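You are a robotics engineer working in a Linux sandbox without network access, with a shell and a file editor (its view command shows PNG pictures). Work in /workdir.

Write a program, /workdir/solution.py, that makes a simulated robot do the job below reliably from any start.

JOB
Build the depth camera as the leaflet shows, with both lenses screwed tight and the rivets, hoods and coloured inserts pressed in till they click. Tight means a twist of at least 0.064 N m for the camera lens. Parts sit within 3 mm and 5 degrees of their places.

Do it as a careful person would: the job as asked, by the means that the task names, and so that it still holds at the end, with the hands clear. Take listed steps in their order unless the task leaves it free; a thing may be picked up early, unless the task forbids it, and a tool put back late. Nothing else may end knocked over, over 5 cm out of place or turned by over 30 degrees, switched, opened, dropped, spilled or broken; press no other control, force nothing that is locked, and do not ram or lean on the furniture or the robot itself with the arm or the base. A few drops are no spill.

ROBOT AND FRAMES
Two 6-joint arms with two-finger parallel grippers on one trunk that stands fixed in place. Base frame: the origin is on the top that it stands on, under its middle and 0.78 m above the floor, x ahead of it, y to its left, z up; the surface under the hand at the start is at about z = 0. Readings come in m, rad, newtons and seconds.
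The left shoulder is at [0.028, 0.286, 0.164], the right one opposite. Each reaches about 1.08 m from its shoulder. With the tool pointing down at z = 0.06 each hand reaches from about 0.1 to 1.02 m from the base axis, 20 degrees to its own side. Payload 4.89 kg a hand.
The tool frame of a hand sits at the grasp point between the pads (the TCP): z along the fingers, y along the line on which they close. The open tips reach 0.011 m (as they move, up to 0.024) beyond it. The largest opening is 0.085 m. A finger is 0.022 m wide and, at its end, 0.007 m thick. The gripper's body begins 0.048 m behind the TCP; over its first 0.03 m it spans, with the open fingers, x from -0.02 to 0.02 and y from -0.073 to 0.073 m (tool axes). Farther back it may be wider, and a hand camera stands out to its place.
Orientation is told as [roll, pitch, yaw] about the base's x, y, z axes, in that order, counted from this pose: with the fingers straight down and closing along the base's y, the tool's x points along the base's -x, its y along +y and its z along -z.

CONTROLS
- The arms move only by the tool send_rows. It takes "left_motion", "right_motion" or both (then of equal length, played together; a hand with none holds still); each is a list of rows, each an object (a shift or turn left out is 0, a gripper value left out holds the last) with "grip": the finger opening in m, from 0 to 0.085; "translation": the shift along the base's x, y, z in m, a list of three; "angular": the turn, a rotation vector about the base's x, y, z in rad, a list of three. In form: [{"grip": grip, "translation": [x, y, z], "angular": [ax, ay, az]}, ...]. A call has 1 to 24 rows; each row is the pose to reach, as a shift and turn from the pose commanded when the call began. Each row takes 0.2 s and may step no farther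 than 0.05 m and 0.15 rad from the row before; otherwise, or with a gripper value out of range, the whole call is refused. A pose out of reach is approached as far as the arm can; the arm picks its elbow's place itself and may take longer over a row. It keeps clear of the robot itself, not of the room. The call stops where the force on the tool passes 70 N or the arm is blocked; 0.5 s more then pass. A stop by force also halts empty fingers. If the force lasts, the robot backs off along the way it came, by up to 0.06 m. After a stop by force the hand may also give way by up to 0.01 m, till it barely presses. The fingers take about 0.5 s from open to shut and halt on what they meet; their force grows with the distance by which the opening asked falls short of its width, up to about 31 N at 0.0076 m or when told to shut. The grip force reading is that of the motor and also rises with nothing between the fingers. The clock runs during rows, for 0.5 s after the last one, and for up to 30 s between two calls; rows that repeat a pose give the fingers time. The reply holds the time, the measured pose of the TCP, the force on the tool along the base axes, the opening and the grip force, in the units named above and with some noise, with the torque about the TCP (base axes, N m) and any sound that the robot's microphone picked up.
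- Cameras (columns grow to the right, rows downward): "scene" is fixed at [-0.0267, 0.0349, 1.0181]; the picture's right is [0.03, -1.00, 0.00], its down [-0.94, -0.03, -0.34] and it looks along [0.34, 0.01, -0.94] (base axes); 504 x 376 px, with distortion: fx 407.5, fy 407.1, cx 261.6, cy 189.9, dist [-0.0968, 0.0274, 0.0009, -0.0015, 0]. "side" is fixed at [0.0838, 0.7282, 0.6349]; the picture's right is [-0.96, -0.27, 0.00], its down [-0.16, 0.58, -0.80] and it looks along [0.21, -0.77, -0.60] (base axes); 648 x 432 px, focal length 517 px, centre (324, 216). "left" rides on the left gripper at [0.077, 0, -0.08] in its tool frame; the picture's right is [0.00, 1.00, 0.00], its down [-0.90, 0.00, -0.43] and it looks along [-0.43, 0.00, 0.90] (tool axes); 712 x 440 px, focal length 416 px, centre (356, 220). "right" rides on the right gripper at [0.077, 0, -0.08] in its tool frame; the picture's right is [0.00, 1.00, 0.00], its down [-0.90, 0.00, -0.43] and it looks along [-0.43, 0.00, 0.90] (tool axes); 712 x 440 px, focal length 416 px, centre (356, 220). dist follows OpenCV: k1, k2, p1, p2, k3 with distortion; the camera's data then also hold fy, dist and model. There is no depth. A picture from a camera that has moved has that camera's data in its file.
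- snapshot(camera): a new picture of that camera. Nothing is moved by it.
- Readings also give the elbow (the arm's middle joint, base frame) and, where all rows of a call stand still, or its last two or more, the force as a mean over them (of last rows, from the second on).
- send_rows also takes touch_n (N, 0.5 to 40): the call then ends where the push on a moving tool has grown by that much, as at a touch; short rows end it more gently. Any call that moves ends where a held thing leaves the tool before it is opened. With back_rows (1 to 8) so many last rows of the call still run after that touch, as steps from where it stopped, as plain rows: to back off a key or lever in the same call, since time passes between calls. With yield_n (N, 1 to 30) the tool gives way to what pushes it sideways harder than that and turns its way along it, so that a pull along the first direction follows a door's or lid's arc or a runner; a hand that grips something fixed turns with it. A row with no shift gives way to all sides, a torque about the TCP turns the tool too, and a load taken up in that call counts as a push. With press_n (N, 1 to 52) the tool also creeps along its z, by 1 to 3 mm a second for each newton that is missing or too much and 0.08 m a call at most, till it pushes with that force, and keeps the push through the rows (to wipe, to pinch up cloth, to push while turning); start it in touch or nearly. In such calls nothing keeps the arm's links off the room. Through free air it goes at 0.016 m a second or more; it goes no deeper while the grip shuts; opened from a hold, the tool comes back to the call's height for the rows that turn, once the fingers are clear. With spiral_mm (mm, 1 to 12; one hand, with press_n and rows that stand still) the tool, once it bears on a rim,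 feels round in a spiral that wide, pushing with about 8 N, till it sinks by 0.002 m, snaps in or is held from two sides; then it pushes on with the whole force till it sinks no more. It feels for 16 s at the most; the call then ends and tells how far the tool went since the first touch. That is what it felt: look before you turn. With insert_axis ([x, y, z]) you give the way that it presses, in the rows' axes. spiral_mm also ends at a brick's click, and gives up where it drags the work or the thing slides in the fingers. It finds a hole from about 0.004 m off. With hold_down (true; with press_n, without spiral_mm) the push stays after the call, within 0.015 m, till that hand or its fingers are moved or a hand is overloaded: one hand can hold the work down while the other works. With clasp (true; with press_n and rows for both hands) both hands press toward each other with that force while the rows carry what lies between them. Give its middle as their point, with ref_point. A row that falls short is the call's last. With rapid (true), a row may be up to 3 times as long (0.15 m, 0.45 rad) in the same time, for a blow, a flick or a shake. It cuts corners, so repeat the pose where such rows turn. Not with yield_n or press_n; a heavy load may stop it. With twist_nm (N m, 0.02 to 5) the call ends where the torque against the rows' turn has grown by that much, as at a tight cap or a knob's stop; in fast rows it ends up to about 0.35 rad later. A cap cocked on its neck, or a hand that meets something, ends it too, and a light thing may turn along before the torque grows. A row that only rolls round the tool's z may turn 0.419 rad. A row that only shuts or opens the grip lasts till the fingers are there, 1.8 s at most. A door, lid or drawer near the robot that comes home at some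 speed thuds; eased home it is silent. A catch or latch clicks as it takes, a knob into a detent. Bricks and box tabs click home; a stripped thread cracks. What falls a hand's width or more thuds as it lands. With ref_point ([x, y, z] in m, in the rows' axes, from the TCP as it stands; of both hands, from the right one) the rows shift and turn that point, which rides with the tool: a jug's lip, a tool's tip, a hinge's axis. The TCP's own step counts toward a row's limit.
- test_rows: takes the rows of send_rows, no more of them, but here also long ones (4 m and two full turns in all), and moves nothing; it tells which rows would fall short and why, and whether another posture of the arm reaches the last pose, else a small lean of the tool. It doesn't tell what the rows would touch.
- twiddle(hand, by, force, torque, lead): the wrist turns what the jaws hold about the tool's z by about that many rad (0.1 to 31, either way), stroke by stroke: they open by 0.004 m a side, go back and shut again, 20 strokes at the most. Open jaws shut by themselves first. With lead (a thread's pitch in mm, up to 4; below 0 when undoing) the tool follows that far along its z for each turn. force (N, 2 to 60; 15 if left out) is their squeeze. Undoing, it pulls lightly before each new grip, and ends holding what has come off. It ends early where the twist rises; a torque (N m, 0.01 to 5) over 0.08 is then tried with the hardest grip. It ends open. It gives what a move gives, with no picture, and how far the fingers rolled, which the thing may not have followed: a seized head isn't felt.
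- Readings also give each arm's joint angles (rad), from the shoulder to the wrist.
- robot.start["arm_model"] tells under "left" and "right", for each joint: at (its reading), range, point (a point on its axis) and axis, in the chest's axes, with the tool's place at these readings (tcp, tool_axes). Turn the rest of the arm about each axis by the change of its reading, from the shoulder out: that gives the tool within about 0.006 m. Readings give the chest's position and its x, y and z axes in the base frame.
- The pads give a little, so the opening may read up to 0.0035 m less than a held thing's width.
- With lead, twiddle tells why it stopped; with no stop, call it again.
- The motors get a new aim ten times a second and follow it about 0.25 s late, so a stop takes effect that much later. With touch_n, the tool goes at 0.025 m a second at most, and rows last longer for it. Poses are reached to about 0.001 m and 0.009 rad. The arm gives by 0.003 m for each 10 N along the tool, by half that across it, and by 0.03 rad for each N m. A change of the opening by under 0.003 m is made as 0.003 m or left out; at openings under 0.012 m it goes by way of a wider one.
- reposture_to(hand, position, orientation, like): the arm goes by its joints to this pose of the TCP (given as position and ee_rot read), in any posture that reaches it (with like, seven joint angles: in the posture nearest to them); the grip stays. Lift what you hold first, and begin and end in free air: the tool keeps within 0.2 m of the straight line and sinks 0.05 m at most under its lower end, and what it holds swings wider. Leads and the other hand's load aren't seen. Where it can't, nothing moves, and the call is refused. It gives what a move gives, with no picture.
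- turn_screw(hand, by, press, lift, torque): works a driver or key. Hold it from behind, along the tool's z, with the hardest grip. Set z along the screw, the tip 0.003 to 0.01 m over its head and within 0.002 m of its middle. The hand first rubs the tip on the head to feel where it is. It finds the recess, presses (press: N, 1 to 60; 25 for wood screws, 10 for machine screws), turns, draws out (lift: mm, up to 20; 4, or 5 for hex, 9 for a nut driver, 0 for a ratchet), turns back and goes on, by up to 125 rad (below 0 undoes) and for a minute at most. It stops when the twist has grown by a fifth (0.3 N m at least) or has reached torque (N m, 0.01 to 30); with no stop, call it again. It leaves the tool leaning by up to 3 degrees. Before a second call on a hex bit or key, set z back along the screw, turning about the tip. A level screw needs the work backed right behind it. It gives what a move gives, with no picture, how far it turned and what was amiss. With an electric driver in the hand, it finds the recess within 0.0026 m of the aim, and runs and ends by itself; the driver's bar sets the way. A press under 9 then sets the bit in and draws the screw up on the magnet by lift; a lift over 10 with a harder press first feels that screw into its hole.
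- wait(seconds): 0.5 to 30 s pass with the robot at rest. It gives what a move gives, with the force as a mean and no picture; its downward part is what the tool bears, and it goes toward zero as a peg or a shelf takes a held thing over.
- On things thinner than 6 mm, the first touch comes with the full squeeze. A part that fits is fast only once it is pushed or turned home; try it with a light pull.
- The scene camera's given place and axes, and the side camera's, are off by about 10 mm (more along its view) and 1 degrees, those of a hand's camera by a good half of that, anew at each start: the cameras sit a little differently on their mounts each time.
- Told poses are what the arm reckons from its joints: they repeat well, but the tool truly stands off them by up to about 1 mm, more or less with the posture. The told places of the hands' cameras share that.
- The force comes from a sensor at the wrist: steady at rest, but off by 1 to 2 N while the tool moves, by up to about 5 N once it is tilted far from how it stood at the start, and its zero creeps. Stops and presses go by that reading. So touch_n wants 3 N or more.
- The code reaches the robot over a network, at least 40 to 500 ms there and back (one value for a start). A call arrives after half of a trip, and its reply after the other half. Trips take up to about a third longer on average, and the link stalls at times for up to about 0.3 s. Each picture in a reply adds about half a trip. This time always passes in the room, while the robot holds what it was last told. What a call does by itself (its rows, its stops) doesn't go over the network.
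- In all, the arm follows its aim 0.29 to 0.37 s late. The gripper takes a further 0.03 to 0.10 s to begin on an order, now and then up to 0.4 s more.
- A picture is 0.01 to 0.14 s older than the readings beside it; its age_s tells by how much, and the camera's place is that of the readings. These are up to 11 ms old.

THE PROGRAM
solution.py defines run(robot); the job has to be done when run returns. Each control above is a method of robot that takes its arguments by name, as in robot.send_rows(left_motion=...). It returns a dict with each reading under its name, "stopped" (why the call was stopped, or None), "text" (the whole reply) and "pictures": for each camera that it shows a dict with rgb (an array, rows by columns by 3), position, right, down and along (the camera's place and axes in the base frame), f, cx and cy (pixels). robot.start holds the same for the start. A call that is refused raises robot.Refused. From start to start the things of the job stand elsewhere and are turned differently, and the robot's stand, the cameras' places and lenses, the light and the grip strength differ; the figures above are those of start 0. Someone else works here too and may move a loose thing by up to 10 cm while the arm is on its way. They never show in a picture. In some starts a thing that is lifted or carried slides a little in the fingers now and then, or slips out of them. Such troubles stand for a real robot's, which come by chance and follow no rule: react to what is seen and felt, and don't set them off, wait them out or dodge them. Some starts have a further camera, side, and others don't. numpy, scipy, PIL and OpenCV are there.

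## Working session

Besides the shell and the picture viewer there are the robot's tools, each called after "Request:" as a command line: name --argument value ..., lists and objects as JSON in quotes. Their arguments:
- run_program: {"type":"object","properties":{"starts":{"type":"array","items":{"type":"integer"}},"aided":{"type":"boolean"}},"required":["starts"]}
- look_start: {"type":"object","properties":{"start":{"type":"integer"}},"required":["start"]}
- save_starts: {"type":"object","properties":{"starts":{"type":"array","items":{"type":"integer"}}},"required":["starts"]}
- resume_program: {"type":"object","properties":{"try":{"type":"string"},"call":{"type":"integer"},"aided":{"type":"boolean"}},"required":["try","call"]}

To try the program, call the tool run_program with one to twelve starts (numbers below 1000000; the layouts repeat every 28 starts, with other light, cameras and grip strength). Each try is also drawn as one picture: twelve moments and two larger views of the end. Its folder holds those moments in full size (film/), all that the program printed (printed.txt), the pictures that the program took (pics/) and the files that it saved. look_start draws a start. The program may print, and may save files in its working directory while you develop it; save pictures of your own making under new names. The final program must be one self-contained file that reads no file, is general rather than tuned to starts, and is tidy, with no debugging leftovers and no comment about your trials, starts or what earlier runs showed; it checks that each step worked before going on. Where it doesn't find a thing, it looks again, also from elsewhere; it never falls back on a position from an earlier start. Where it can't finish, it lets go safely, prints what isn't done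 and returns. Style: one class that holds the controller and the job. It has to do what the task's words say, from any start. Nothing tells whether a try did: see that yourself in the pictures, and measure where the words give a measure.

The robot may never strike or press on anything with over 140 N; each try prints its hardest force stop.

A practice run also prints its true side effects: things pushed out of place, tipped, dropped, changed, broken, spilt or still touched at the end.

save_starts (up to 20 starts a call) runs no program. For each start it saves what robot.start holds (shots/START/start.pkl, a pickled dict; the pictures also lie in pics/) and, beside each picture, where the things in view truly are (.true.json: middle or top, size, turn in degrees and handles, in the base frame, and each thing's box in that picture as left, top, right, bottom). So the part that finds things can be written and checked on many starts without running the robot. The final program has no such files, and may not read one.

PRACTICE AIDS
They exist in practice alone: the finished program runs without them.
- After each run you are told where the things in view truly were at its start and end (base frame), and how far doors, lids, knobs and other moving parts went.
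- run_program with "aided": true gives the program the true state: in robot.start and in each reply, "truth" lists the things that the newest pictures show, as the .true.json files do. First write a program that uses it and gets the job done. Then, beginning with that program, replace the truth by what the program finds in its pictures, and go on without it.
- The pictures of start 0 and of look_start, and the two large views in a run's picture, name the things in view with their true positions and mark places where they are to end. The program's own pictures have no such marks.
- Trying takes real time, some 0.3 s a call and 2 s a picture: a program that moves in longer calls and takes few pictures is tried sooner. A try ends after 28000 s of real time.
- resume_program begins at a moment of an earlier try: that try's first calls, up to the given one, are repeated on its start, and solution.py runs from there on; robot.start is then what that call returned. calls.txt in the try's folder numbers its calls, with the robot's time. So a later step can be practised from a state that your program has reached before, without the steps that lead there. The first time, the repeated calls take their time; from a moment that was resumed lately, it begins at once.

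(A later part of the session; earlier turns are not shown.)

```bash
cd /workdir && cat src/a_geometry.py src/b_arm.py src/c_vision.py
```

```text
"""Builds the depth camera of the leaflet with two arms and their hand cameras.

Poses are 4 x 4 matrices in the base frame. Every part has its origin in the middle of its
underside and its z axis upward, as it sits in the finished camera.
"""
import itertools
import re

import cv2
import numpy as np
from scipy.spatial.transform import Rotation

MM = 0.001
UP = np.array([0.0, 0.0, 1.0])
HANDS = ("left", "right")


class Record:
    """A plain bundle of named values."""

    def __init__(self, **fields):
        vars(self).update(fields)


# ---------------------------------------------------------------- poses and solids

def pose(shift=(0, 0, 0), turn=(0, 0, 0)):
    """The pose with this origin, turned by this rotation vector."""
    out = np.eye(4)
    out[:3, :3] = cv2.Rodrigues(np.array(turn, float))[0]
    out[:3, 3] = shift
    return out


def frame(origin, x, z):
    """The pose with this origin and z axis whose x axis lies nearest to x."""
    z = unit(z)
    x = unit(x - np.dot(x, z) * z)
    out = np.eye(4)
    out[:3] = np.column_stack([x, np.cross(z, x), z, origin])
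    return out


def unit(v):
    return v / (np.linalg.norm(v, axis=-1, keepdims=True) + 1e-12)


def inverse(at):
    return np.linalg.inv(at)


def apply(at, points):
    return np.asarray(points) @ at[:3, :3].T + at[:3, 3]


def shifted(at, shift):
    return pose(shift) @ at


def turned(at, pivot, turn):
    return pose(pivot, turn) @ shifted(at, -pivot)


def turn_between(a, b):
    return Rotation.from_matrix(b[:3, :3] @ a[:3, :3].T).as_rotvec()


def angle_between(a, b):
    return np.arccos(np.clip(np.dot(unit(a), unit(b)), -1, 1))


def blend(a, b, share):
    """The pose this share of the straight way from a to b."""
    out = pose(turn=share * turn_between(a, b)) @ a
    out[:3, 3] = a[:3, 3] + share * (b[:3, 3] - a[:3, 3])
    return out


def heading(angle):
    return np.array([np.cos(angle), np.sin(angle), 0.0])


def box(length, width, bottom, top, x=0.0, y=0.0):
    """A block, in millimetres; without height it is an outline drawn on a face."""
    return np.array([x, y, (bottom + top) / 2, length / 2, width / 2, (top - bottom) / 2, 0]) * MM


def disc(diameter, bottom, top, x=0.0, y=0.0):
    """An upright cylinder, in millimetres; without height it is a circle drawn on a face."""
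    return box(diameter, diameter, bottom, top, x, y) + [0, 0, 0, 0, 0, 0, 1]


def solids(pieces, at):
    """The pieces that have a height, placed at a pose: rows of centre, half size, roundness, axes."""
    pieces = np.array([piece for piece in pieces if piece[5] > 0])
    axes = np.tile(at[:3, :3].ravel(), (len(pieces), 1))
    return np.hstack([apply(at, pieces[:, :3]), pieces[:, 3:], axes])


def joined(groups):
    return np.vstack([np.zeros((0, 16)), *groups])


def in_solid_axes(bodies, vectors, origin=1.0):
    """Points (or, with origin 0, directions) in the axes of each solid: shape (point, solid, 3)."""
    axes = bodies[:, 7:].reshape(-1, 3, 3)
    turned = (vectors @ axes.transpose(1, 0, 2).reshape(3, -1)).reshape(len(vectors), -1, 3)
    return turned - origin * np.einsum("mi,mij->mj", bodies[:, :3], axes)


def distances(bodies, points):
    """Signed distance of each point from each solid."""
    local = np.abs(in_solid_axes(bodies, points))
    is_round = bodies[:, 6] > 0
    a = np.where(is_round, np.hypot(local[..., 0], local[..., 1]), local[..., 0]) - bodies[:, 3]
    b = np.where(is_round, -1.0, local[..., 1] - bodies[:, 4])
    c = local[..., 2] - bodies[:, 5]
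    outside = np.sqrt(np.maximum(a, 0) ** 2 + np.maximum(b, 0) ** 2 + np.maximum(c, 0) ** 2)
    return outside + np.minimum(np.maximum(np.maximum(a, b), c), 0)


def hidden(bodies, points, eye):
    """Tells for each point whether a solid stands between it and the eye."""
    if not len(bodies) or not len(points):
        return np.zeros(len(points), bool)
    start = in_solid_axes(bodies, points)
    ray = in_solid_axes(bodies, eye - points, 0.0) + 1e-12
    half = np.maximum(bodies[:, 3:6] - 0.12 * MM, 0.05 * MM)
    middle, spread = -start / ray, np.abs(half / ray)
    enter, leave = (middle - spread).max(2), (middle + spread).min(2)
    flat = (ray[..., :2] ** 2).sum(2)
    nearest = -(start[..., :2] * ray[..., :2]).sum(2) / flat
    chord = nearest ** 2 - ((start[..., :2] ** 2).sum(2) - half[:, 0] ** 2) / flat
    chord = np.where(bodies[:, 6] > 0, np.sqrt(np.maximum(chord, 0)), np.inf)
    enter, leave = np.maximum(enter, nearest - chord), np.minimum(leave, nearest + chord)
    return ((enter < leave) & (leave > 0) & (leave < 0.97)).any(1)


def shape(pieces, spacing=1.5, **facts):
    """A part's model: its pieces, points along their edges, and what else is known of it."""
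    points, tangents, owners = [], [], []

    def add(owner, along, tangent):
        points.append(along)
        tangents.append(np.broadcast_to(tangent, along.shape))
        owners.append(np.full(len(along), owner))

    for owner, piece in enumerate(pieces):
        centre, half = piece[:3], piece[3:6]
        if piece[6]:
            count = max(10, int(2 * np.pi * half[0] / (spacing * MM)))
            rim = np.array([heading(a) for a in np.arange(count) * 2 * np.pi / count])
            for level in {-half[2], half[2]}:
                add(owner, centre + rim * half[0] + level * UP, np.cross(UP, rim))
            continue
        for axis, direction in enumerate(np.eye(3)):
            count = int(2 * half[axis] / (spacing * MM) - 0.5)
            steps = (np.arange(count) - (count - 1) / 2) * spacing * MM
            for corner in {tuple(half * signs * (1 - direction)) for signs in itertools.product((-1, 1), repeat=3)}:
                add(owner, centre + corner + steps[:, None] * direction, direction)
    table = np.array(pieces)
    low, high = (table[:, :3] - table[:, 3:6]).min(0), (table[:, :3] + table[:, 3:6]).max(0)
    return Record(pieces=pieces, points=np.vstack(points), tangents=np.vstack(tangents),
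                  owners=np.concatenate(owners), spacing=spacing * MM, height=high[2], size=high - low,
                  middle=(low + high) / 2, radius=np.linalg.norm(high - low) / 2, **facts)


# ---------------------------------------------------------------- the arms

SHOULDER = np.array([0.06, -0.42, 0.164])       # of the right arm; the left one is its mirror image
UPPER_ARM, FOREARM, WRIST_SIDE, WRIST_OUT, WRIST_TO_TCP = 0.425, 0.392, 0.134, 0.1, 0.242
JOINT_LOW = np.array([-2.9, -1.6, 0.2, -1.05, 0.3, -2.98])
JOINT_HIGH = np.array([2.9, 1.9, 2.74, 4.65, 2.84, 2.98])
PARKED = np.array([0.1, -0.45, 1.05, 0.6, np.pi / 2, 0.1])
MIRROR = {"right": np.array([1.0, 1, 1]), "left": np.array([1.0, -1, 1])}
CAMERA_MOUNT = frame((0.077, 0, -0.08), np.array([0.0, 1, 0]), np.array([-0.43, 0, 0.9028]))
POINTING_DOWN = pose(turn=(0, np.pi, 0))
PAD_HALF_WIDTH = 0.011
GIVE = np.array([0.15, 0.15, 0.3]) * MM         # for each newton on a tool that points down
TRUNK = joined([solids([disc(104, 0, 45), box(190, 64, 45, 118, -18)], pose()),
                solids([disc(44, 0, 900)], pose((0.022, 0, 0.1), (0, -0.2, 0)))])


def tool_down(place, yaw=0.0, lean=0.0):
    """The tool at a place, pointing down; lean turns it about the line on which the fingers close."""
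    return pose(place, yaw * UP) @ pose(turn=(0, lean, 0)) @ POINTING_DOWN


def tip_reach(opening):
    """How far the fingertips reach beyond the TCP."""
    return np.sqrt(0.0572 ** 2 - (opening / 2 - 0.0055) ** 2) - 0.0327


def joints_for(hand, tools):
    """Joint angles for tool poses, with the elbow up; NaN where there are none within the limits."""
    tools = np.reshape(tools, (-1, 4, 4))
    x, z, place = (tools[:, :3, k] * MIRROR[hand] for k in (0, 2, 3))
    wrist = place - WRIST_TO_TCP * z - SHOULDER
    with np.errstate(invalid="ignore"):
        swing = np.arctan2(wrist[:, 1], wrist[:, 0]) - np.arcsin(WRIST_SIDE / np.hypot(wrist[:, 0], wrist[:, 1]))
        ahead = np.column_stack([np.cos(swing), np.sin(swing), 0 * swing])
        side = np.cross(UP, ahead)
        out = unit(np.cross(z, side))
        wrist = wrist - WRIST_OUT * out
        far, high = (wrist * ahead).sum(1), wrist[:, 2]
        elbow = np.arccos((far ** 2 + high ** 2 - UPPER_ARM ** 2 - FOREARM ** 2) / (2 * UPPER_ARM * FOREARM))
        lift = np.arctan2(far, high) - np.arctan2(FOREARM * np.sin(elbow), UPPER_ARM + FOREARM * np.cos(elbow))
        joints = np.column_stack([swing, lift, elbow, lift + elbow + np.arctan2(out[:, 2], (out * ahead).sum(1)),
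                                  np.arccos((z * side).sum(1)),
                                  np.arctan2((x * np.cross(out, z)).sum(1), -(x * out).sum(1))])
        joints[~((joints > JOINT_LOW) & (joints < JOINT_HIGH)).all(1)] = np.nan
    return joints


def arm_links(hand, joints):
    """The tool poses at these joint angles, and the links as (start, end, radius, number of balls)."""
    swing, lift, elbow, nod, sway, roll = np.reshape(joints, (-1, 6)).T[..., None]
    ahead = np.hstack([np.cos(swing), np.sin(swing), 0 * swing])
    side = np.cross(UP, ahead)
    out = np.cos(lift + elbow - nod) * ahead - np.sin(lift + elbow - nod) * UP
    z = np.sin(sway) * np.cross(side, out) + np.cos(sway) * side
    x = np.sin(roll) * np.cross(out, z) - np.cos(roll) * out
    shoulder = SHOULDER + 0 * side
    bend = shoulder + UPPER_ARM * (np.sin(lift) * ahead + np.cos(lift) * UP)
    wrist = bend + FOREARM * (np.sin(lift + elbow) * ahead + np.cos(lift + elbow) * UP)
    palm = wrist + WRIST_SIDE * side + WRIST_OUT * out
    links = [(shoulder - 0.15 * UP, shoulder + 0.02 * UP, 0.066, 5),
             (shoulder + 0.05 * side, shoulder + 0.158 * side, 0.06, 4),
             (shoulder + 0.138 * side, bend + 0.138 * side, 0.052, 12),
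             (bend + 0.027 * side, bend + 0.147 * side, 0.056, 4),
             (bend + 0.007 * side, wrist + 0.007 * side, 0.04, 13),
             (wrist - 0.013 * side, wrist + 0.127 * side, 0.042, 5),
             (wrist + WRIST_SIDE * side, palm, 0.042, 4),
             (palm - 0.02 * z, palm + 0.11 * z, 0.042, 5)]
    flip = MIRROR[hand]
    tools = np.tile(np.eye(4), (len(z), 1, 1))
    tools[:, :3] = np.stack([x * flip, np.cross(z * flip, x * flip), z * flip, (palm + WRIST_TO_TCP * z) * flip], 2)
    return tools, [(start * flip, end * flip, radius, count) for start, end, radius, count in links]


def gripper_balls(opening):
    """Balls (x, y, z, radius) in the tool's axes that fill out the gripper and its camera."""
    tip, half = tip_reach(opening) / MM, opening / 2 / MM
    finger = [(x, half + y, tip, 0) for x in (-11, -4, 4, 11) for y in (0, 7)]
    finger += [(x, half + 6, tip - back, 6) for x in (-5.5, 5.5) for back in (9, 20, 32)]
    finger += [(0, half + 14, tip - 53, 17), (0, 49 + half / 4, -63, 18), (0, 45 + half / 4, -82, 18), (0, 22, -74, 27)]
    body = [(0, 0, -112, 40), (80, 0, -98, 25), (52, 0, -116, 12), (-42, 0, -102, 27)]
    return np.array(finger + [(x, -y, z, r) for x, y, z, r in finger] + body) * MM


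def gripper_solids(tool, opening):
    tip, half = tip_reach(opening) / MM, opening / 2 / MM
    pieces = [box(40, 84, -103, -48), disc(76, -260, -103), box(34, 36, -115, -82, 80), box(20, 40, -121, -83, -47)]
    for side in (-1, 1):
        pieces += [box(22, 7, tip - 38, tip, 0, side * (half + 3.5)), box(16, 6, tip - 40, tip - 6, 0, side * (half + 10)),
                   box(34, 30, -60, tip - 40, 0, side * (half + 17)), box(32, 36, -92, -40, 0, side * (49 + half / 4))]
    return solids(pieces, tool)


def arm_solids(hand, joints, opening):
    tools, links = arm_links(hand, joints)
    rods = [solids([disc(2 * radius / MM, -20, np.linalg.norm(end - start) / MM + 20)], frame(start[0], np.ones(3), (end - start)[0]))
            for start, end, radius, _ in links[:-1]]
    return joined([*rods, gripper_solids(tools[0], opening)])


def arm_balls(hand, joints, gripper):
    """The centres, radii and link numbers of balls that fill out the arm and its gripper."""
    tools, links = arm_links(hand, joints)
    centres = [start[:, None] + np.linspace(0, 1, count)[:, None] * (end - start)[:, None]
               for start, end, _, count in links]
    centres.append(gripper[:, :3] @ tools[:, :3, :3].transpose(0, 2, 1) + tools[:, None, :3, 3])
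    counts = [link[3] for link in links]
    radii = np.concatenate([np.repeat([link[2] for link in links], counts), gripper[:, 3]])
    return np.concatenate(centres, 1), radii, np.repeat(np.arange(9), counts + [len(gripper)])


def ball_gaps(centres, radii, other_centres, other_radii):
    """The narrowest gap between two sets of balls, for each posture."""
    squares = ((centres ** 2).sum(-1)[..., None] + (other_centres ** 2).sum(-1)[..., None, :]
               - 2 * centres @ np.swapaxes(other_centres, -1, -2))
    return (np.sqrt(np.maximum(squares, 0)) - radii[:, None] - other_radii).min((-1, -2))


def straight(start, end, step=0.04, turn_step=0.12):
    """Poses on the straight way from start to end."""
    count = int(max(np.linalg.norm(end[:3, 3] - start[:3, 3]) / step,
                    np.linalg.norm(turn_between(start, end)) / turn_step)) + 1
    return [blend(start, end, (k + 1) / count) for k in range(count)]


def sweep(hand, start, end, step=0.04, turn_step=0.12):
    """Tool poses on the way from one posture to another along which all joints turn evenly."""
    shares = np.linspace(0, 1, 41)
    tools = arm_links(hand, start + shares[:, None] * (end - start))[0]
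    turns = (Rotation.from_matrix(tools[1:, :3, :3]) * Rotation.from_matrix(tools[:-1, :3, :3]).inv()).magnitude()
    effort = np.maximum(np.linalg.norm(np.diff(tools[:, :3, 3], axis=0), axis=1) / step, turns / turn_step)
    effort = np.concatenate([[0], np.cumsum(np.maximum(effort, np.abs(end - start).max() / 40 / 0.16) + 1e-9)])
    shares = np.interp(np.linspace(0, effort[-1], int(effort[-1]) + 2)[1:], effort, shares)
    return list(arm_links(hand, start + shares[:, None] * (end - start))[0])


def aiming(tool, point, distance):
    """The tool shifted so that its camera looks at a point from this distance."""
    camera = tool @ CAMERA_MOUNT
    return shifted(tool, point - distance * camera[:3, 2] - camera[:3, 3])

# ---------------------------------------------------------------- pictures

FREE = (0.02, 0.02, 0.02, 0.3, 0.3, 0.3)             # slack of a fit: shifts in m, turns in rad
LEVEL = (0.02, 0.02, 0.0003, 0.0003, 0.0003, 0.3)
NEARLY_LEVEL = (0.02, 0.02, 0.0005, 0.0005, 0.0005, 0.3)
IN_PADS = (0.0003, 0.0005, 0.004, 0.01, 0.1, 0.01)   # in the tool's axes: as a part can slide between the fingers
IN_SEAT = (0.001, 0.001, 0.004, 0.01, 0.01, 0.02)
WOOD = np.array([0.1, 0.0, -0.17])                   # the mat's tint under neutral light
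HUES = {"red": (-25, 18, 0.18), "orange": (18, 61, 0.26), "yellow": (65, 105, 0.42),     # from, to, least depth
        "green": (125, 190, 0.12), "blue": (195, 255, 0.09)}


def make_view(picture, hand, tool, mount):
    """A hand camera's picture, prepared for edge search."""
    rgb = picture["rgb"]
    tone = cv2.GaussianBlur(np.log(rgb.astype(np.float32) + 25), (0, 0), 0.8)
    slope = np.linalg.norm(np.diff(tone[::4], axis=1), axis=2)
    return Record(hand=hand, rgb=rgb, tone=tone, tool=tool, camera=tool @ mount, focal=picture["f"],
                  centre=np.array([picture["cx"], picture["cy"]]) - 0.5, blockers=joined([]),
                  grain=max(0.012, 2.5 * np.median(slope)), cast=np.zeros(3), mat=None, layers={})


def project(view, points):
    local = (np.asarray(points) - view.camera[:3, 3]) @ view.camera[:3, :3]
    return local[..., :2] / np.maximum(local[..., 2:], 1e-3) * view.focal + view.centre


def rays(view, pixels):
    flat = (np.asarray(pixels, float) - view.centre) / view.focal
    return np.concatenate([flat, np.ones_like(flat[..., :1])], -1) @ view.camera[:3, :3].T


def on_level(view, pixels, height):
    """Where the rays through these pixels meet a level plane."""
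    ray, eye = rays(view, pixels), view.camera[:3, 3]
    return eye + ray * ((height - eye[2]) / np.minimum(ray[..., 2:], -1e-3))


def inside(view, pixels, border=3):
    rows, columns = view.rgb.shape[:2]
    return ((pixels >= border) & (pixels < [columns - border, rows - border])).all(-1)


def sample(image, pixels):
    """The image at a two-dimensional array of pixel positions."""
    return cv2.remap(image, pixels.astype(np.float32), None, cv2.INTER_LINEAR, borderMode=cv2.BORDER_REPLICATE)


def behind(view, bodies):
    """The same view, knowing that these solids hide what lies behind them."""
    kept = {name: image for name, image in view.layers.items() if name not in ("open", "grey")}
    return Record(**{**vars(view), "blockers": joined([view.blockers, bodies]), "layers": kept})


def unlike_ground(view):
    """How much each pixel differs from the bare mat or table around it."""
    rows, columns = view.tone.shape[:2]
    pixels = np.dstack(np.meshgrid(np.arange(columns), np.arange(rows)))
    beyond = (np.abs(apply(inverse(view.mat), on_level(view, pixels, MAT.height))[..., :2]) - MAT.size[:2] / 2).max(2)
    tone = np.dstack([view.tone[..., 1], 2 * (view.tone[..., 0] - view.tone[..., 2])])
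    change = np.zeros((rows, columns))
    for region, own in ((beyond < -0.002, beyond < 0), (beyond > 0.006, beyond >= 0)):
        weight = bare = np.float32(region * layer(view, "open"))[::8, ::8]
        for _ in range(4):
            sums = cv2.GaussianBlur(np.dstack([tone[::8, ::8] * weight[..., None], weight]), (0, 0), 5)
            ground = sums[..., :2] / (sums[..., 2:] + 1e-9)
            weight = bare / (1 + (np.abs(tone[::8, ::8] - ground).sum(2) / 0.15) ** 4)
        change += own * np.abs(tone - cv2.resize(ground, (columns, rows))).sum(2)
    return np.clip((change - 0.2) / 0.25, 0, 1)


def layer(view, name):
    """A picture of one property of the view: a colour, the slopes, or where the table is in sight."""
    if name in view.layers:
        return view.layers[name]
    red, green, blue = np.moveaxis(view.tone - view.cast, 2, 0)
    rows, columns = green.shape
    if name in HUES:
        low, high, depth = HUES[name]
        hue = np.degrees(np.arctan2(green - blue, red - green))
        image = ((hue - low) % 360 < high - low) & (np.hypot(green - blue, red - green) > depth)
        image &= np.hypot(green - blue + WOOD[2], red - green - WOOD[0]) > 0.15
    elif name == "wood":
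        warmth = cv2.blur(red - blue, (5, 5))
        image = np.clip((warmth - np.median(warmth) - 0.02) / 0.07, 0, 1) * (green > np.median(green))
    elif name == "pale":
        image = np.clip(1.5 - np.hypot(red - green, blue - green) / 0.09, 0, 1) * (green > np.median(green) - 0.15)
    elif name == "grey":
        image = unlike_ground(view)
    elif name == "slopes":
        across, down = (cv2.Sobel(view.tone, cv2.CV_32F, 1 - k, k) / 8 for k in (0, 1))
        image = np.dstack([(across * across).sum(2), (across * down).sum(2), (down * down).sum(2)])
    else:
        grid = np.dstack(np.meshgrid(np.arange(4, columns, 8), np.arange(4, rows, 8)))
        covered = hidden(view.blockers, on_level(view, grid.reshape(-1, 2), 0.012), view.camera[:3, 3])
        image = cv2.resize(cv2.erode(np.uint8(~covered.reshape(grid.shape[:2])), None), (columns, rows))
    view.layers[name] = np.float32(image)
    return view.layers[name]


def in_sight(view, points):
    """1 for each point of a two-dimensional array that is in the picture and not behind a blocker, else 0."""
    pixels = project(view, points)
    return inside(view, pixels) * sample(layer(view, "open"), pixels)


def coverage(views, name, points):
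    """The mean of a layer at these points over the views that show them, and the number of those views."""
    weights = [in_sight(view, points) for view in views]
    total = sum(weight * sample(layer(view, name), project(view, points)) for view, weight in zip(views, weights))
    return total / (sum(weights) + 1e-6), sum(weights)


def outline(model, at, view, others=None):
    """The model's edge points that a view shows (in the part's axes), their pixels and normals."""
    eye = view.camera[:3, 3]
    local_eye = apply(inverse(at), eye)
    points, tangents, owners = [model.points], [model.tangents], [model.owners]
    for owner, piece in enumerate(model.pieces):
        toward = (local_eye - piece[:3]) * [1, 1, 0]
        far = np.linalg.norm(toward)
        if piece[6] and piece[5] > MM and far > 1.5 * piece[3]:
            count = max(2, int(2 * piece[5] / model.spacing))
            levels = ((np.arange(count) + 0.5) / count * 2 - 1)[:, None] * piece[5] * UP
            for side in (-1, 1):
                rim = heading(np.arctan2(toward[1], toward[0]) + side * np.arccos(piece[3] / far))
                points.append(piece[:3] + piece[3] * rim + levels)
                tangents.append(np.tile(UP, (count, 1)))
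                owners.append(np.full(count, owner))
    points, tangents, owners = np.vstack(points), np.vstack(tangents), np.concatenate(owners)
    world = apply(at, points)
    pixels = project(view, world)
    along = project(view, world + tangents @ at[:3, :3].T * 1e-5) - pixels
    lengths = np.linalg.norm(along, axis=1) * 1e5 * np.linalg.norm(world - eye, axis=1) / view.focal
    bodies = joined([view.blockers] + ([] if others is None else [others]))
    if len(bodies):
        line = apply(at, model.middle) + np.linspace(0, 1, 25)[:, None] * (eye - apply(at, model.middle))
        bodies = bodies[distances(bodies, line).min(0) < model.radius + 0.012]
    keep = np.flatnonzero(inside(view, pixels) & (lengths > 0.25))
    keep = keep[~hidden(joined([solids(model.pieces, at), bodies]), world[keep], eye)]
    return Record(points=points[keep], pixels=pixels[keep], normals=unit(along[keep])[:, ::-1] * [1, -1],
                  lengths=np.minimum(lengths[keep], 1), owners=owners[keep])


def edge_scores(model, at, views, shifts):
    """For each shift of a model: how much of its outline then lies on edges that run the right way."""
    total = np.zeros(len(shifts))
    for view in views:
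        edge = outline(model, at, view)
        if len(edge.points):
            pixels = project(view, apply(at, edge.points) + shifts[:, None])
            xx, xy, yy = np.moveaxis(sample(layer(view, "slopes"), pixels), 2, 0)
            x, y = edge.normals.T
            across = np.maximum(xx * x * x + 2 * xy * x * y + yy * y * y, 0)
            strength = np.maximum(np.sqrt(across) - 1.2 * np.sqrt(np.maximum(xx + yy - across, 0)), 0)
            total += (strength / (strength + 1.5 * view.grain) - 0.25) * inside(view, pixels) @ edge.lengths
    return total * model.spacing / MM


def edge_peaks(view, pixels, normals, reach):
    """Along each normal: where the picture has edges that run the right way, and how clear they are."""
    steps = np.arange(-reach - 2, reach + 3.0)
    line = pixels[:, None] + steps[:, None] * normals[:, None]
    side = (normals[:, ::-1] * [1, -1])[:, None]
    a, b, c = (sample(view.tone, line + k * side) for k in (-1.2, 0, 1.2))
    mean = (a + b + c) / 3
    across = np.linalg.norm(mean[:, 2:] - mean[:, :-2], axis=2) / 2
    lengthwise = np.linalg.norm(c - a, axis=2)[:, 2:-2] / 2.4
    before, here, after = across[:, :-2], across[:, 1:-1], across[:, 2:]
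    offsets = steps[2:-2] + np.clip((after - before) / (2 * (2 * here - before - after) + 1e-9), -0.5, 0.5)
    strength = np.maximum(here - 1.2 * lengthwise, 0)
    clear = strength ** 2 / (strength ** 2 + view.grain ** 2) * ((here > before) & (here >= after))
    return offsets, clear * np.minimum(1, 0.25 + 2.5 * here / (here.max(1, keepdims=True) + 1e-9))


def edge_slopes(view, world, normals, pivot):
    """How far edge points move along their normals as they shift, and turn about a pivot."""
    axes = view.camera[:3, :3]
    local = (world - view.camera[:3, 3]) @ axes
    depth = local[:, 2:]
    shift = np.hstack([normals, -(normals * local[:, :2]).sum(1, keepdims=True) / depth]) * view.focal / depth @ axes.T
    return np.hstack([shift, np.cross(world - pivot, shift)])


def match_edges(offsets, clear, moved, blur):
    """The likely distance from each model point to its edge, and the trust in it."""
    gaps = offsets - moved[:, None]
    weights = clear * np.exp(-0.5 * (gaps / blur) ** 2)
    total = weights.sum(1)
    return (weights * gaps).sum(1) / (total + 1e-9), total / (total + 0.15)


def fit(model, at, views, blurs=(4, 2, 1), others=None, slack=FREE, slack_axes=np.eye(4), remount=False):
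    """Moves a model till its edges lie on those of the views.

    slack is how far the part may be shifted and turned from the given pose, in the axes of slack_axes.
    With remount, the camera that took all the views is moved on its mount as well.
    The result tells the pose, the share of its edges that were found, and a merit that grows with their length.
    """
    expected, axes = at, np.eye(12)
    axes[:6, :6] = np.kron(np.eye(2), slack_axes[:3, :3])
    mount_slack = np.repeat((0.01, 0.01) if remount else (1e-7, 1e-7), 3)
    stiffness = axes @ np.diag(1 / np.square([*slack, *mount_slack])) @ axes.T
    for blur in blurs:
        pivot = apply(at, model.middle)
        slopes, peaks, lengths = [], [], []
        for view in views:
            edge = outline(model, at, view, others)
            if len(edge.points):
                world = apply(at, edge.points)
                of_camera = edge_slopes(view, world, edge.normals, view.camera[:3, 3])
                slopes.append(np.hstack([edge_slopes(view, world, edge.normals, pivot),
                                         -of_camera @ np.kron(np.eye(2), view.camera[:3, :3])]))
                peaks.append(edge_peaks(view, edge.pixels, edge.normals, int(2.5 * blur + 1)))
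                lengths.append(edge.lengths)
        if not slopes:
            return Record(model=model, at=at, share=0.0, merit=0.0)
        slopes, lengths = np.vstack(slopes), np.concatenate(lengths)
        offsets, clear = (np.vstack(column) for column in zip(*peaks))
        off = np.concatenate([pivot - apply(expected, model.middle), turn_between(expected, at), np.zeros(6)])
        step = np.zeros(12)
        for width in blur * np.array([1, 1, 0.85, 0.85, 0.7, 0.7]):
            gaps, trust = match_edges(offsets, clear, slopes @ step, width)
            weighted = slopes.T * trust * lengths / (4 * width ** 2)
            step += np.linalg.solve(weighted @ slopes + stiffness, weighted @ gaps - stiffness @ (off + step))
        at = pose(pivot + step[:3], step[3:6]) @ shifted(at, -pivot)
        for view in views if remount else ():
            view.camera = view.camera @ pose(step[6:9], step[9:])
    hits = (clear * np.exp(-0.5 * (offsets - (slopes @ step)[:, None]) ** 2)).max(1)
    share, seen = np.average(hits, weights=lengths), lengths.sum() * model.spacing / MM
    return Record(model=model, at=at, share=share, merit=(share - 0.35) * np.sqrt(seen))
```

```bash
cd /workdir && cat src/d_parts.py src/e_find.py
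```

```text
# ---------------------------------------------------------------- the parts
# symmetry: in how many turns about its z axis a part looks the same (0: it is round).
# tips: how high above its origin the fingertips stay when they put it in.
# split: below this height one hand holds it when it is handed to the other.
# entry: how far above its seat it first meets the assembly.

def both_ends(make, x):
    return [make(-x), make(x)]


POSTS = shape([disc(13, 21, 42.3, -86), disc(10, 21, 42.3, 86), *both_ends(lambda x: disc(5.3, 42.5, 42.5, x), 86)], 0.7)
BACK = shape([box(199.4, 55.4, 0, 16.7), box(190, 45.8, 16.7, 21), *POSTS.pieces],
             name="camera back", colour="pale", symmetry=1, tips=4, entry=0)
BOARD = shape([box(188, 44, 0, 2.6), *both_ends(lambda x: box(30.8, 30.8, 2.6, 8, x), 52),
               *both_ends(lambda x: box(24.8, 24.8, 8, 8, x), 52), disc(24.8, 2.6, 8, -16), disc(18.8, 8, 8, -16),
               box(26.8, 34.8, 2.6, 8, 16), box(20.8, 28.8, 8, 8, 16), disc(14.8, 2.6, 2.6, -86), disc(11.8, 2.6, 2.6, 86)],
              name="circuit board", colour="green", symmetry=1, tips=-2.5, entry=22)
COVER = shape([box(200, 56, 0, 30), *both_ends(lambda x: disc(24, 30, 34, x), 52),
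               *both_ends(lambda x: disc(16, 34, 34, x), 52), *both_ends(lambda x: disc(6, 30, 30, x), 86),
               disc(12, 30, 30, -16), disc(8, 30, 30, 16)],
              name="camera cover", colour="blue", symmetry=1, tips=12, entry=26)
SENSOR = shape([box(24, 24, 0.5, 18), box(12, 12, 18, 18)], 1.2,
               name="image sensor", colour="grey", symmetry=4, tips=8, split=7, entry=5)
PROJECTOR = shape([disc(18, 1, 18), disc(7.5, 18, 18)], 1.2,
                  name="dot projector", colour="yellow", symmetry=0, tips=8, split=7, entry=5)
SINK = shape([box(20, 28, 0, 17), *(box(1.6, 28, 17, 17, 3.067 * k) for k in range(-3, 4))], 1.6,
             name="heat sink", colour="grey", symmetry=2, tips=8, split=7, entry=5)
RIVET = shape([disc(15.7, 13, 24.3), disc(4.8, 0, 13)], 1.0,
              name="push rivet", colour="orange", symmetry=0, tips=15.5, split=11, entry=13)
WINDOW = shape([disc(17.5, 4, 15.3), disc(11.4, 0, 4)], 1.0,
               name="projector window", colour="red", symmetry=0, tips=6.5, split=8.5, entry=4)
STATUS = shape([disc(12.6, 4, 15.3), disc(7.2, 0, 4)], 0.8,
               name="status lens", colour="green", symmetry=0, tips=6.5, split=8.5, entry=4)
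LENS = shape([disc(27.6, 8, 30), disc(15.6, 0, 8), disc(21, 30, 30)], 1.4,
             name="camera lens", colour="grey", symmetry=0, tips=19, split=17, entry=8)
HOOD = shape([disc(36, 0, 34), disc(29, 34, 34), disc(29, 0, 0)],
             name="lens hood", colour="grey", symmetry=0, tips=18, split=16, entry=26)
LONG_PARTS = (BACK, BOARD, COVER)
SMALL_PARTS = (SENSOR, PROJECTOR, SINK, RIVET, WINDOW, STATUS, LENS, HOOD)
INSERTS = (RIVET, WINDOW, STATUS)

# The leaflet's steps: each part with its seat (x and z, in mm) in the axes of the camera back.
STEPS = [(BACK, 0, 0), (BOARD, 0, 21), (SENSOR, -52, 24), (SENSOR, 52, 24), (PROJECTOR, -16, 24), (SINK, 16, 24),
         (COVER, 0, 18), (RIVET, -86, 35), (RIVET, 86, 35), (WINDOW, -16, 44), (STATUS, 16, 44),
         (LENS, -52, 44), (LENS, 52, 44), (HOOD, -52, 48), (HOOD, 52, 48)]

MAT = shape([box(660, 260, 0, 6)], 6, colour="wood")
HOLDER = shape([box(120, 24, 0, 13)], 2, colour="pale")
LEAFLET = shape([box(420, 0.6, 0, 302)], 6)
RISERS = both_ends(lambda x: box(10, 60, -8, 0, x), 57)
LEAFLET_LEAN = np.radians(30)
LEAFLET_TOP = 0.265
RISER_TOP = 0.014
SIDE_ROOM = 0.72
MAT_AREA = (0.41, 0.21)        # half the length and width of the area on and around the mat
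TURN_STEP = 0.1               # rad in a row while a lens is screwed in
TIGHT = 0.095                 # N m


def turns_of(model, count=24):
    """The turns about its own axis that leave a part looking the same."""
    count = model.symmetry or count
    return [pose(turn=UP * 2 * np.pi * k / count) for k in range(count)]


def rests_of(model):
    """The ways in which a part can rest, upright first: each as a list of turns from the upright pose."""
    def spun(turn, span, count):
        return [pose(turn=UP * span * k / count) @ pose(turn=turn) for k in range(count)]

    if model.symmetry == 0:
        lying = spun((0, np.radians(92 if model in INSERTS else 90), 0), 2 * np.pi, 16)
        return [[pose()], lying[:8]] if model is HOOD else [[pose()], lying[:8], lying[8:], [pose(turn=(np.pi, 0, 0))]]
    span, count = 2 * np.pi / model.symmetry, 24 // model.symmetry
    sides = [spun(side, 2 * np.pi, 16) for side in [(0, np.pi / 2, 0), (np.pi / 2, 0, 0)][:4 // model.symmetry]]
    return [spun((0, 0, 0), span, count), *sides, spun((np.pi, 0, 0), span, count)]


def levelled(model, at):
    """The nearest pose in which a part rests on level ground."""
    up = at[2, :3]
    ups = [turns[0][2, :3] for turns in rests_of(model)]
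    if model.symmetry == 0:
        ups = [-UP] + [np.array([*unit(up[:2]) * np.hypot(*one[:2]), one[2]]) for one in ups]
    else:
        ups = [*np.eye(3), *-np.eye(3)]
    lean = np.cross(at[:3, :3] @ max(ups, key=lambda one: one @ up), UP)
    return turned(at, apply(at, model.middle), unit(lean) * np.arcsin(np.linalg.norm(lean)))


def grips_from_above(model, tips=None):
    """Grips with which a part can be put in: the tool in the part's axes, the width held, and a cost."""
    grips, width = [], model.size[1]
    alongs = (0, -0.012, 0.012, -0.024, 0.024, -0.036, 0.036) if model in LONG_PARTS else (0,)
    turns = turns_of(model) if model.symmetry in (0, 4) else [pose(), pose(turn=UP * np.pi)]
    for turn, lean, along in itertools.product(turns, (0, -0.2, 0.2, -0.4, 0.4), alongs):
        corner = np.array([along + np.sign(lean) * 0.005, 0, (tips or model.tips) * MM])
        tool = tool_down(corner, 0, lean) @ pose((np.sign(lean) * PAD_HALF_WIDTH, 0, -tip_reach(width)))
        grips.append(Record(tool=turn @ tool, width=width, cost=8 * abs(lean) + 60 * abs(along)))
    return grips


def grips_from_below(model):
    """Grips on the lower end of a part that leave its upper end free for the other hand."""
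    grips = []
    for turn in turns_of(model) if model.symmetry == 0 else turns_of(SENSOR):
        across = 1 if abs(turn[0, 0]) > 0.5 else 0
        width = max(2 * piece[3 + across] for piece in model.pieces if piece[2] - piece[5] < model.split * MM)
        for slant, side, depth in itertools.product((0.55, 0.8, 1.05, 1.3, np.pi / 2), (-1, 1), (0.35, 0.2)):
            radial = -depth * model.size[:2].min() * np.cos(2 * slant)
            tool = pose((side * radial, 0, model.split * MM), (0, side * slant, 0))
            tool = tool @ pose((side * PAD_HALF_WIDTH, 0, -tip_reach(width)))
            grips.append(Record(tool=turn @ tool, width=width, cost=8 * (0.35 - depth)))
    return grips


def grips_to_move(model, at):
    """Grips with which a part can be carried off as it lies at this pose."""
    centre, size = model.pieces[0][:3], 2 * model.pieces[0][3:6]
    up = np.eye(3)[np.argmax(np.abs(at[2, :3]))]
    up *= np.sign(up @ at[2, :3])
    if model.symmetry == 0 and up[2]:
        closings = [(heading(angle), size[0], 0) for angle in np.arange(24) * np.pi / 12]
    elif model.symmetry == 0:
        up = unit(at[2, :3] * [1, 1, 0])
        closings = [(side * np.cross(up, UP), size[0], 0) for side in (-1, 1)]
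        closings += [(side * UP, model.size[2], 3) for side in (-1, 1) if model is not RIVET]
    else:
        closings = [(side * axis, size @ axis, 0) for axis in np.eye(3) for side in (-1, 1) if axis @ up == 0]
    height = size[2] if up[2] else size[:2] @ np.abs(up[:2]) / np.abs(up[:2]).sum()
    grips = []
    for (closing, width, cost), lean, aside, low in itertools.product(closings, (0, -0.3, 0.3), (0, -0.007, 0.007), (0.3, 0.42)):
        middle = centre + (model.middle - centre) @ closing * closing
        corner = np.array([aside + np.sign(lean) * 0.005, 0, (low - 0.5) * height])
        tool = tool_down(corner, 0, lean) @ pose((np.sign(lean) * PAD_HALF_WIDTH, 0, -tip_reach(width)))
        if aside * lean <= 0:
            grips.append(Record(tool=frame(middle, np.cross(closing, up), up) @ tool, width=width,
                                cost=cost + 4 * abs(lean) + 200 * abs(aside) + 8 * (low - 0.3)))
    return grips


# ---------------------------------------------------------------- finding things

def grid_on(at, half_length, half_width, step):
    """A two-dimensional array of points on the xy plane of a pose."""
    x, y = np.meshgrid(np.arange(-half_length, half_length + 1e-6, step), np.arange(-half_width, half_width + 1e-6, step))
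    return apply(at, np.dstack([x, y, 0 * x]))


def ground_under(supports, points):
    """The height of the table, or of the highest level block, under each point."""
    local = np.abs(in_solid_axes(supports, points.reshape(-1, 3))[..., :2])
    over = (local < supports[:, 3:5] - 1.5 * MM).all(2)
    return (over * (supports[:, 2] + supports[:, 5])).max(1).reshape(points.shape[:-1])


def drops(model, at, supports, shifts=np.zeros((1, 3))):
    """The shifts, each with the rise or fall that then puts the part on the ground."""
    points = apply(at, model.points[::max(1, len(model.points) // 120)]) + shifts[:, None]
    return shifts + (ground_under(supports, points) - points[..., 2]).max(1)[:, None] * UP


def peaks_of(image, spacing, least, most):
    """Rows and columns of the highest local maxima of an image."""
    rows, columns = np.nonzero((image >= cv2.dilate(image, np.ones((spacing, spacing)))) & (image > least))
    return sorted(zip(rows, columns), key=lambda place: -image[place])[:most]


def oblongs(views, model, area, height, most):
    """Likely poses of an oblong thing: where a patch of its size has more of its colour than the surroundings."""
    step = min(model.size[1] / 14, 0.01)
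    grid = grid_on(shifted(area.at, (height + model.pieces[0][5] * 2) * UP), *area.half, step)
    image, count = coverage(views, model.colour, grid)
    image = np.float32(image * np.minimum(count, 1))
    reach = np.arange(-int(0.8 * model.size[0] / step), int(0.8 * model.size[0] / step) + 1) * step
    offsets = np.dstack(np.meshgrid(reach, reach))
    yaws, scores = np.arange(0, np.pi, np.pi / 60), []
    for yaw in yaws:
        beyond = (np.abs(offsets @ pose(turn=yaw * UP)[:2, :2]) - model.size[:2] / 2).max(2)
        within, around = beyond < 0, (beyond > 0) & (beyond < 3 * step)
        scores.append(cv2.filter2D(image, -1, np.float32(within / within.sum() - around / around.sum()),
                                   borderType=cv2.BORDER_CONSTANT))
    best = np.argmax(scores, 0)
    return [pose((*grid[place][:2], height), yaws[best[place]] * UP) @ pose(turn=turn_between(pose(), area.at))
            for place in peaks_of(np.max(scores, 0), 7, 0.08, most)]


def best_of(fits):
    return max(filter(None, fits), key=lambda found: found.merit, default=None)


def find_mat(views):
    """The mat, with its y axis pointing away from the robot."""
    for at in oblongs(views, MAT, Record(at=pose((0.35, 0, 0)), half=(0.45, 0.7)), 0.0, 1):
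        return fit(MAT, at if at[0, 1] > 0 else at @ pose(turn=np.pi * UP), views, (14, 10, 6), slack=LEVEL).at
    return None


def search(model, at, views, shifts, yaws=(0,), slack=LEVEL):
    """The best fit of a model that starts from one of these shifts and turns about the vertical."""
    guesses = []
    for yaw in yaws:
        guess = turned(at, at[:3, 3], yaw * UP)
        scores = edge_scores(model, guess, views, shifts)
        guesses += [(scores[k], shifted(guess, shifts[k])) for k in np.argsort(-scores)[:5]]
    guesses.sort(key=lambda guess: -guess[0])
    return best_of(fit(model, at, views, (3, 2, 1), slack=slack) for _, at in guesses[:5])


def find_leaflet(views, mat):
    """The leaflet leans back beyond the mat's far edge."""
    at = mat @ pose((0, MAT.size[1] / 2 + 0.03, 0.005), (-LEAFLET_LEAN, 0, 0))
    shifts = grid_on(mat, 0.36, 0.06, 0.003).reshape(-1, 3) - mat[:3, 3]
    return search(LEAFLET, at, views, shifts, slack=(0.01, 0.01, 0.001, 0.002, 0.002, 0.03))


def green_patch(view, near):
    """Middle, heading and length of the green patch that the circuit board makes near this pose."""
    area = np.zeros(view.rgb.shape[:2], np.uint8)
    corners = apply(near, [[x, y, 0] for x, y in ((-0.12, -0.045), (0.12, -0.045), (0.12, 0.045), (-0.12, 0.045))])
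    cv2.fillConvexPoly(area, project(view, corners).astype(np.int32), 1)
    mask = cv2.morphologyEx(np.uint8(layer(view, "green")) * area, cv2.MORPH_OPEN, np.ones((3, 3)))
    contours = cv2.findContours(cv2.morphologyEx(mask, cv2.MORPH_CLOSE, np.ones((9, 9))),
                                cv2.RETR_EXTERNAL, cv2.CHAIN_APPROX_NONE)[0]
    if not contours:
        return near[:3, 3], 0.0, 0.0
    rim = on_level(view, max(contours, key=cv2.contourArea)[:, 0], near[2, 3] + 0.002)
    middle, size, degrees = cv2.minAreaRect(rim[:, :2].astype(np.float32))
    return np.array([*middle, rim[0, 2]]), np.radians(degrees + 90 * (size[0] < size[1])), max(size)


def mount_from_board(views, near):
    """Corrects the camera of these views of the circuit board and finds the board."""
    for _ in range(2):
        rows, gaps, turns = [0.05 * np.eye(5)], [0.05 * np.array([0, 0, 0, *near[:2, 3]])], 0
        for view in views:
            middle, yaw, length = green_patch(view, near)
            if abs(length / BOARD.size[0] - 1) < 0.13:
                ray = middle - view.camera[:3, 3]
                slide = (np.eye(3) - np.outer(ray / ray[2], UP))[:2]
                rows += [np.hstack([-slide @ view.camera[:3, :3], np.eye(2)]), [[*view.camera[2, :3], 0, 0]]]
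                gaps += [middle[:2], [-ray[2] * (BOARD.size[0] / length - 1)]]
                turns += np.exp(2j * yaw)
        solution = np.linalg.lstsq(np.vstack(rows), np.concatenate(gaps), rcond=None)[0]
        for view in views:
            view.camera = view.camera @ pose(solution[:3])
    guesses = [pose((*solution[3:], RISER_TOP), (np.angle(turns) / 2 + half) * UP) for half in (0, np.pi)]
    found = best_of(fit(BOARD, at, views, (5, 3, 2), slack=LEVEL) for at in guesses)
    found.at[2, 3] = RISER_TOP
    return fit(BOARD, found.at, views, (3, 3, 2, 1.5, 1, 1), slack=(0.02, 0.02, 1e-5, 0.001, 0.001, 0.3), remount=True)


def nearest_views(views, point, most):
    """The views that show a point best, from different sides."""
    ring = point + 0.018 * np.array([[heading(angle) for angle in np.arange(6) * np.pi / 3]])
    sights = np.array([view.camera[:3, 3] - point for view in views])
    worth = np.array([in_sight(view, ring).mean() ** 3 for view in views]) / np.linalg.norm(sights, axis=1)
    chosen = []
    while len(chosen) < most and worth.max() > 0.2:
        chosen.append(int(np.argmax(worth)))
        worth *= np.minimum(1, np.linalg.norm(unit(sights) - unit(sights[chosen[-1]]), axis=1) / 0.4)
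    return [views[k] for k in chosen]


def resting_fit(model, at, views, others, supports, blurs=(3, 2, 1)):
    """Fits a loose part: flat on the ground, unless it clearly leans."""
    free = fit(model, at, views, blurs, others)
    at = levelled(model, free.at)
    flat = fit(model, shifted(at, drops(model, at, supports)[0]), views, blurs, others, LEVEL)
    on_step = np.ptp(ground_under(supports, apply(flat.at, model.points))) > 0
    on_step &= model in LONG_PARTS or np.linalg.norm(turn_between(at, free.at)) > 0.09
    afloat = abs(drops(model, free.at, supports)[0, 2]) * (model in SMALL_PARTS)
    free.flat, flat.flat = False, True
    return free if free.share > flat.share + (0.02 if on_step else 0.12) + 20 * afloat else flat


def colour_share(found, views):
    """How much of a fitted part has the right colour."""
    model = found.model
    piece = model.pieces[0]
    points = apply(found.at, piece[:3] + 0.7 * (model.points[model.owners == 0] - piece[:3]))
    share, count = coverage(views, model.colour, points[None])
    return np.average(share, weights=count + 1e-9)


def find_small(model, point, views, others, supports, toppled=True):
    """The pose in which a small part near this point agrees best with the views.

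    Without toppled, a square part is taken to stand on its foot.
    """
    views = nearest_views(views, point, 6)
    shifts = grid_on(pose(), 8 * model.spacing, 8 * model.spacing, model.spacing).reshape(-1, 3)
    ring = np.array([heading(angle) for angle in np.arange(16) * np.pi / 8])
    downhill = -(ground_under(supports, point + 0.022 * ring) @ ring)
    rests = rests_of(model)[:None if toppled or model.symmetry == 0 else 1]
    if np.linalg.norm(downhill) > MM:
        rests.append([pose(turn=lean * np.cross(UP, unit(downhill))) @ turn for turn in rests[0] for lean in (0.25, 0.45)])
    fits = []
    for turns in rests if views else ():
        guesses = []
        for turn in turns:
            at = shifted(turn @ pose(-model.middle), point)
            at = shifted(at, drops(model, at, supports)[0])
            placed = drops(model, at, supports, shifts)
            scores = edge_scores(model, at, views[:4], placed)
            guesses.append((scores.max(), shifted(at, placed[np.argmax(scores)])))
        guesses.sort(key=lambda guess: -guess[0])
        for _, at in guesses[:1 if model.colour == "grey" else 4]:
            found = resting_fit(model, at, views, others, supports)
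            likelihood = 1 if model.symmetry == 0 or found.at[2, 2] > 0.8 else 0.6
            found.merit = min(found.merit, found.merit * likelihood * min(1, colour_share(found, views) / 0.7))
            fits.append(found)
    return best_of(fits)


def either_way(model, at, views, others, supports):
    """The fit of a long part near a pose, whichever way round it lies."""
    return best_of(resting_fit(model, at @ pose(turn=half * UP), views, others, supports, (8, 5, 3, 2, 1)) for half in (0, np.pi))


def find_near(model, at, views, others, slack):
    """The fit of a long part that may have been pushed a little from this pose."""
    def from_starts(alongs, asides, yaws):
        return best_of(fit(model, at @ pose((along, aside, 0), yaw * UP), views, (8, 5, 3, 2), others, slack)
                       for along, aside, yaw in itertools.product(alongs, asides, yaws))

    found = fit(model, from_starts((0, -0.008, 0.008), [0], [0]).at, views, (1.5, 1), others, slack)
    if found.share < 0.6:
        wider = from_starts((0, -0.012, 0.012), (0, -0.01, 0.01), (0, -0.1, 0.1))
        found = best_of([found, fit(model, wider.at, views, (1.5, 1), others, slack)])
    return found


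def find_long(model, views, area, others, supports, toppled):
    """The fit of a long part in an area; with toppled, it may also lean on something or lie on any side."""
    height = ground_under(supports, area.at[None, :3, 3])[0]
    guesses = oblongs(views, model, area, height, 3)
    found = best_of(either_way(model, at, nearest_views(views, at[:3, 3], 7), others, supports) for at in guesses)
    if toppled and guesses and found.share < 0.65:
        leans = [(roll, dip, 0) for roll in (0, -0.45, 0.45) for dip in (0, -0.18, 0.18)]
        turns = [pose(turn=turn) for turn in leans + [(np.pi / 2, 0, 0), (-np.pi / 2, 0, 0), (np.pi, 0, 0)]]
        rough = best_of(fit(model, at @ pose(model.middle) @ turn @ pose(-model.middle), nearest_views(views, at[:3, 3], 4),
                            (12, 8, 5, 3, 2), others)
                        for rise in (0.005, 0.02, 0.04) for at in oblongs(views, model, area, height + rise, 1) for turn in turns)
        found = best_of([found, rough and either_way(model, rough.at, nearest_views(views, rough.at[:3, 3], 7), others, supports)])
    return found


def blobs(views, colour, area):
    """Places where the views agree on a small patch of this colour, the clearest first."""
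    grid = grid_on(shifted(area.at, 0.013 * UP), *area.half, 0.002)
    image, count = coverage(views, colour, grid)
    image = np.float32(image * np.minimum(count, 2) / 2)
    blur, most = (4, 14) if colour == "grey" else (1.5, 3)
    image = cv2.GaussianBlur(image, (0, 0), blur) - 0.7 * cv2.GaussianBlur(image, (0, 0), 13)
    return [grid[place] for place in peaks_of(image, 11, 0.2, most)]


def find_parts(models, views, area, known, supports, toppled):
    """Fits of as many of these parts as the views show in an area, apart from the known solids."""
    parts = []
    for colour in dict.fromkeys(model.colour for model in sorted(models, key=lambda model: (model.colour == "grey", -model.radius))):
        for model in (one for one in LONG_PARTS if one.colour == colour and one in models):
            found = find_long(model, views, area, known, supports, toppled)
            if found and found.share > 0.5:
                parts.append(found)
                known = joined([known, solids(model.pieces, found.at)])
        wanted = [model for model in models if model.colour == colour and model in SMALL_PARTS]
        fits = []
        for point in blobs([behind(view, known) for view in views], colour, area) if wanted else ():
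            if sum(found.merit > 6.5 and found.model in wanted for found in fits) < len(wanted) and all(
                    np.linalg.norm(apply(found.at, found.model.middle) - point) > 0.02 for found in fits if found.merit > 4):
                fits += filter(None, [best_of(find_small(model, point, views, known, supports, toppled)
                                              for model in SMALL_PARTS if model.colour == colour)])
        for found in sorted(fits, key=lambda found: -found.merit):
            if found.model in wanted and found.merit > 2 and distances(known, apply(found.at, [found.model.middle])).min() > 0.003:
                wanted.remove(found.model)
                parts.append(found)
                known = joined([known, solids(found.model.pieces, found.at)])
    return parts
```

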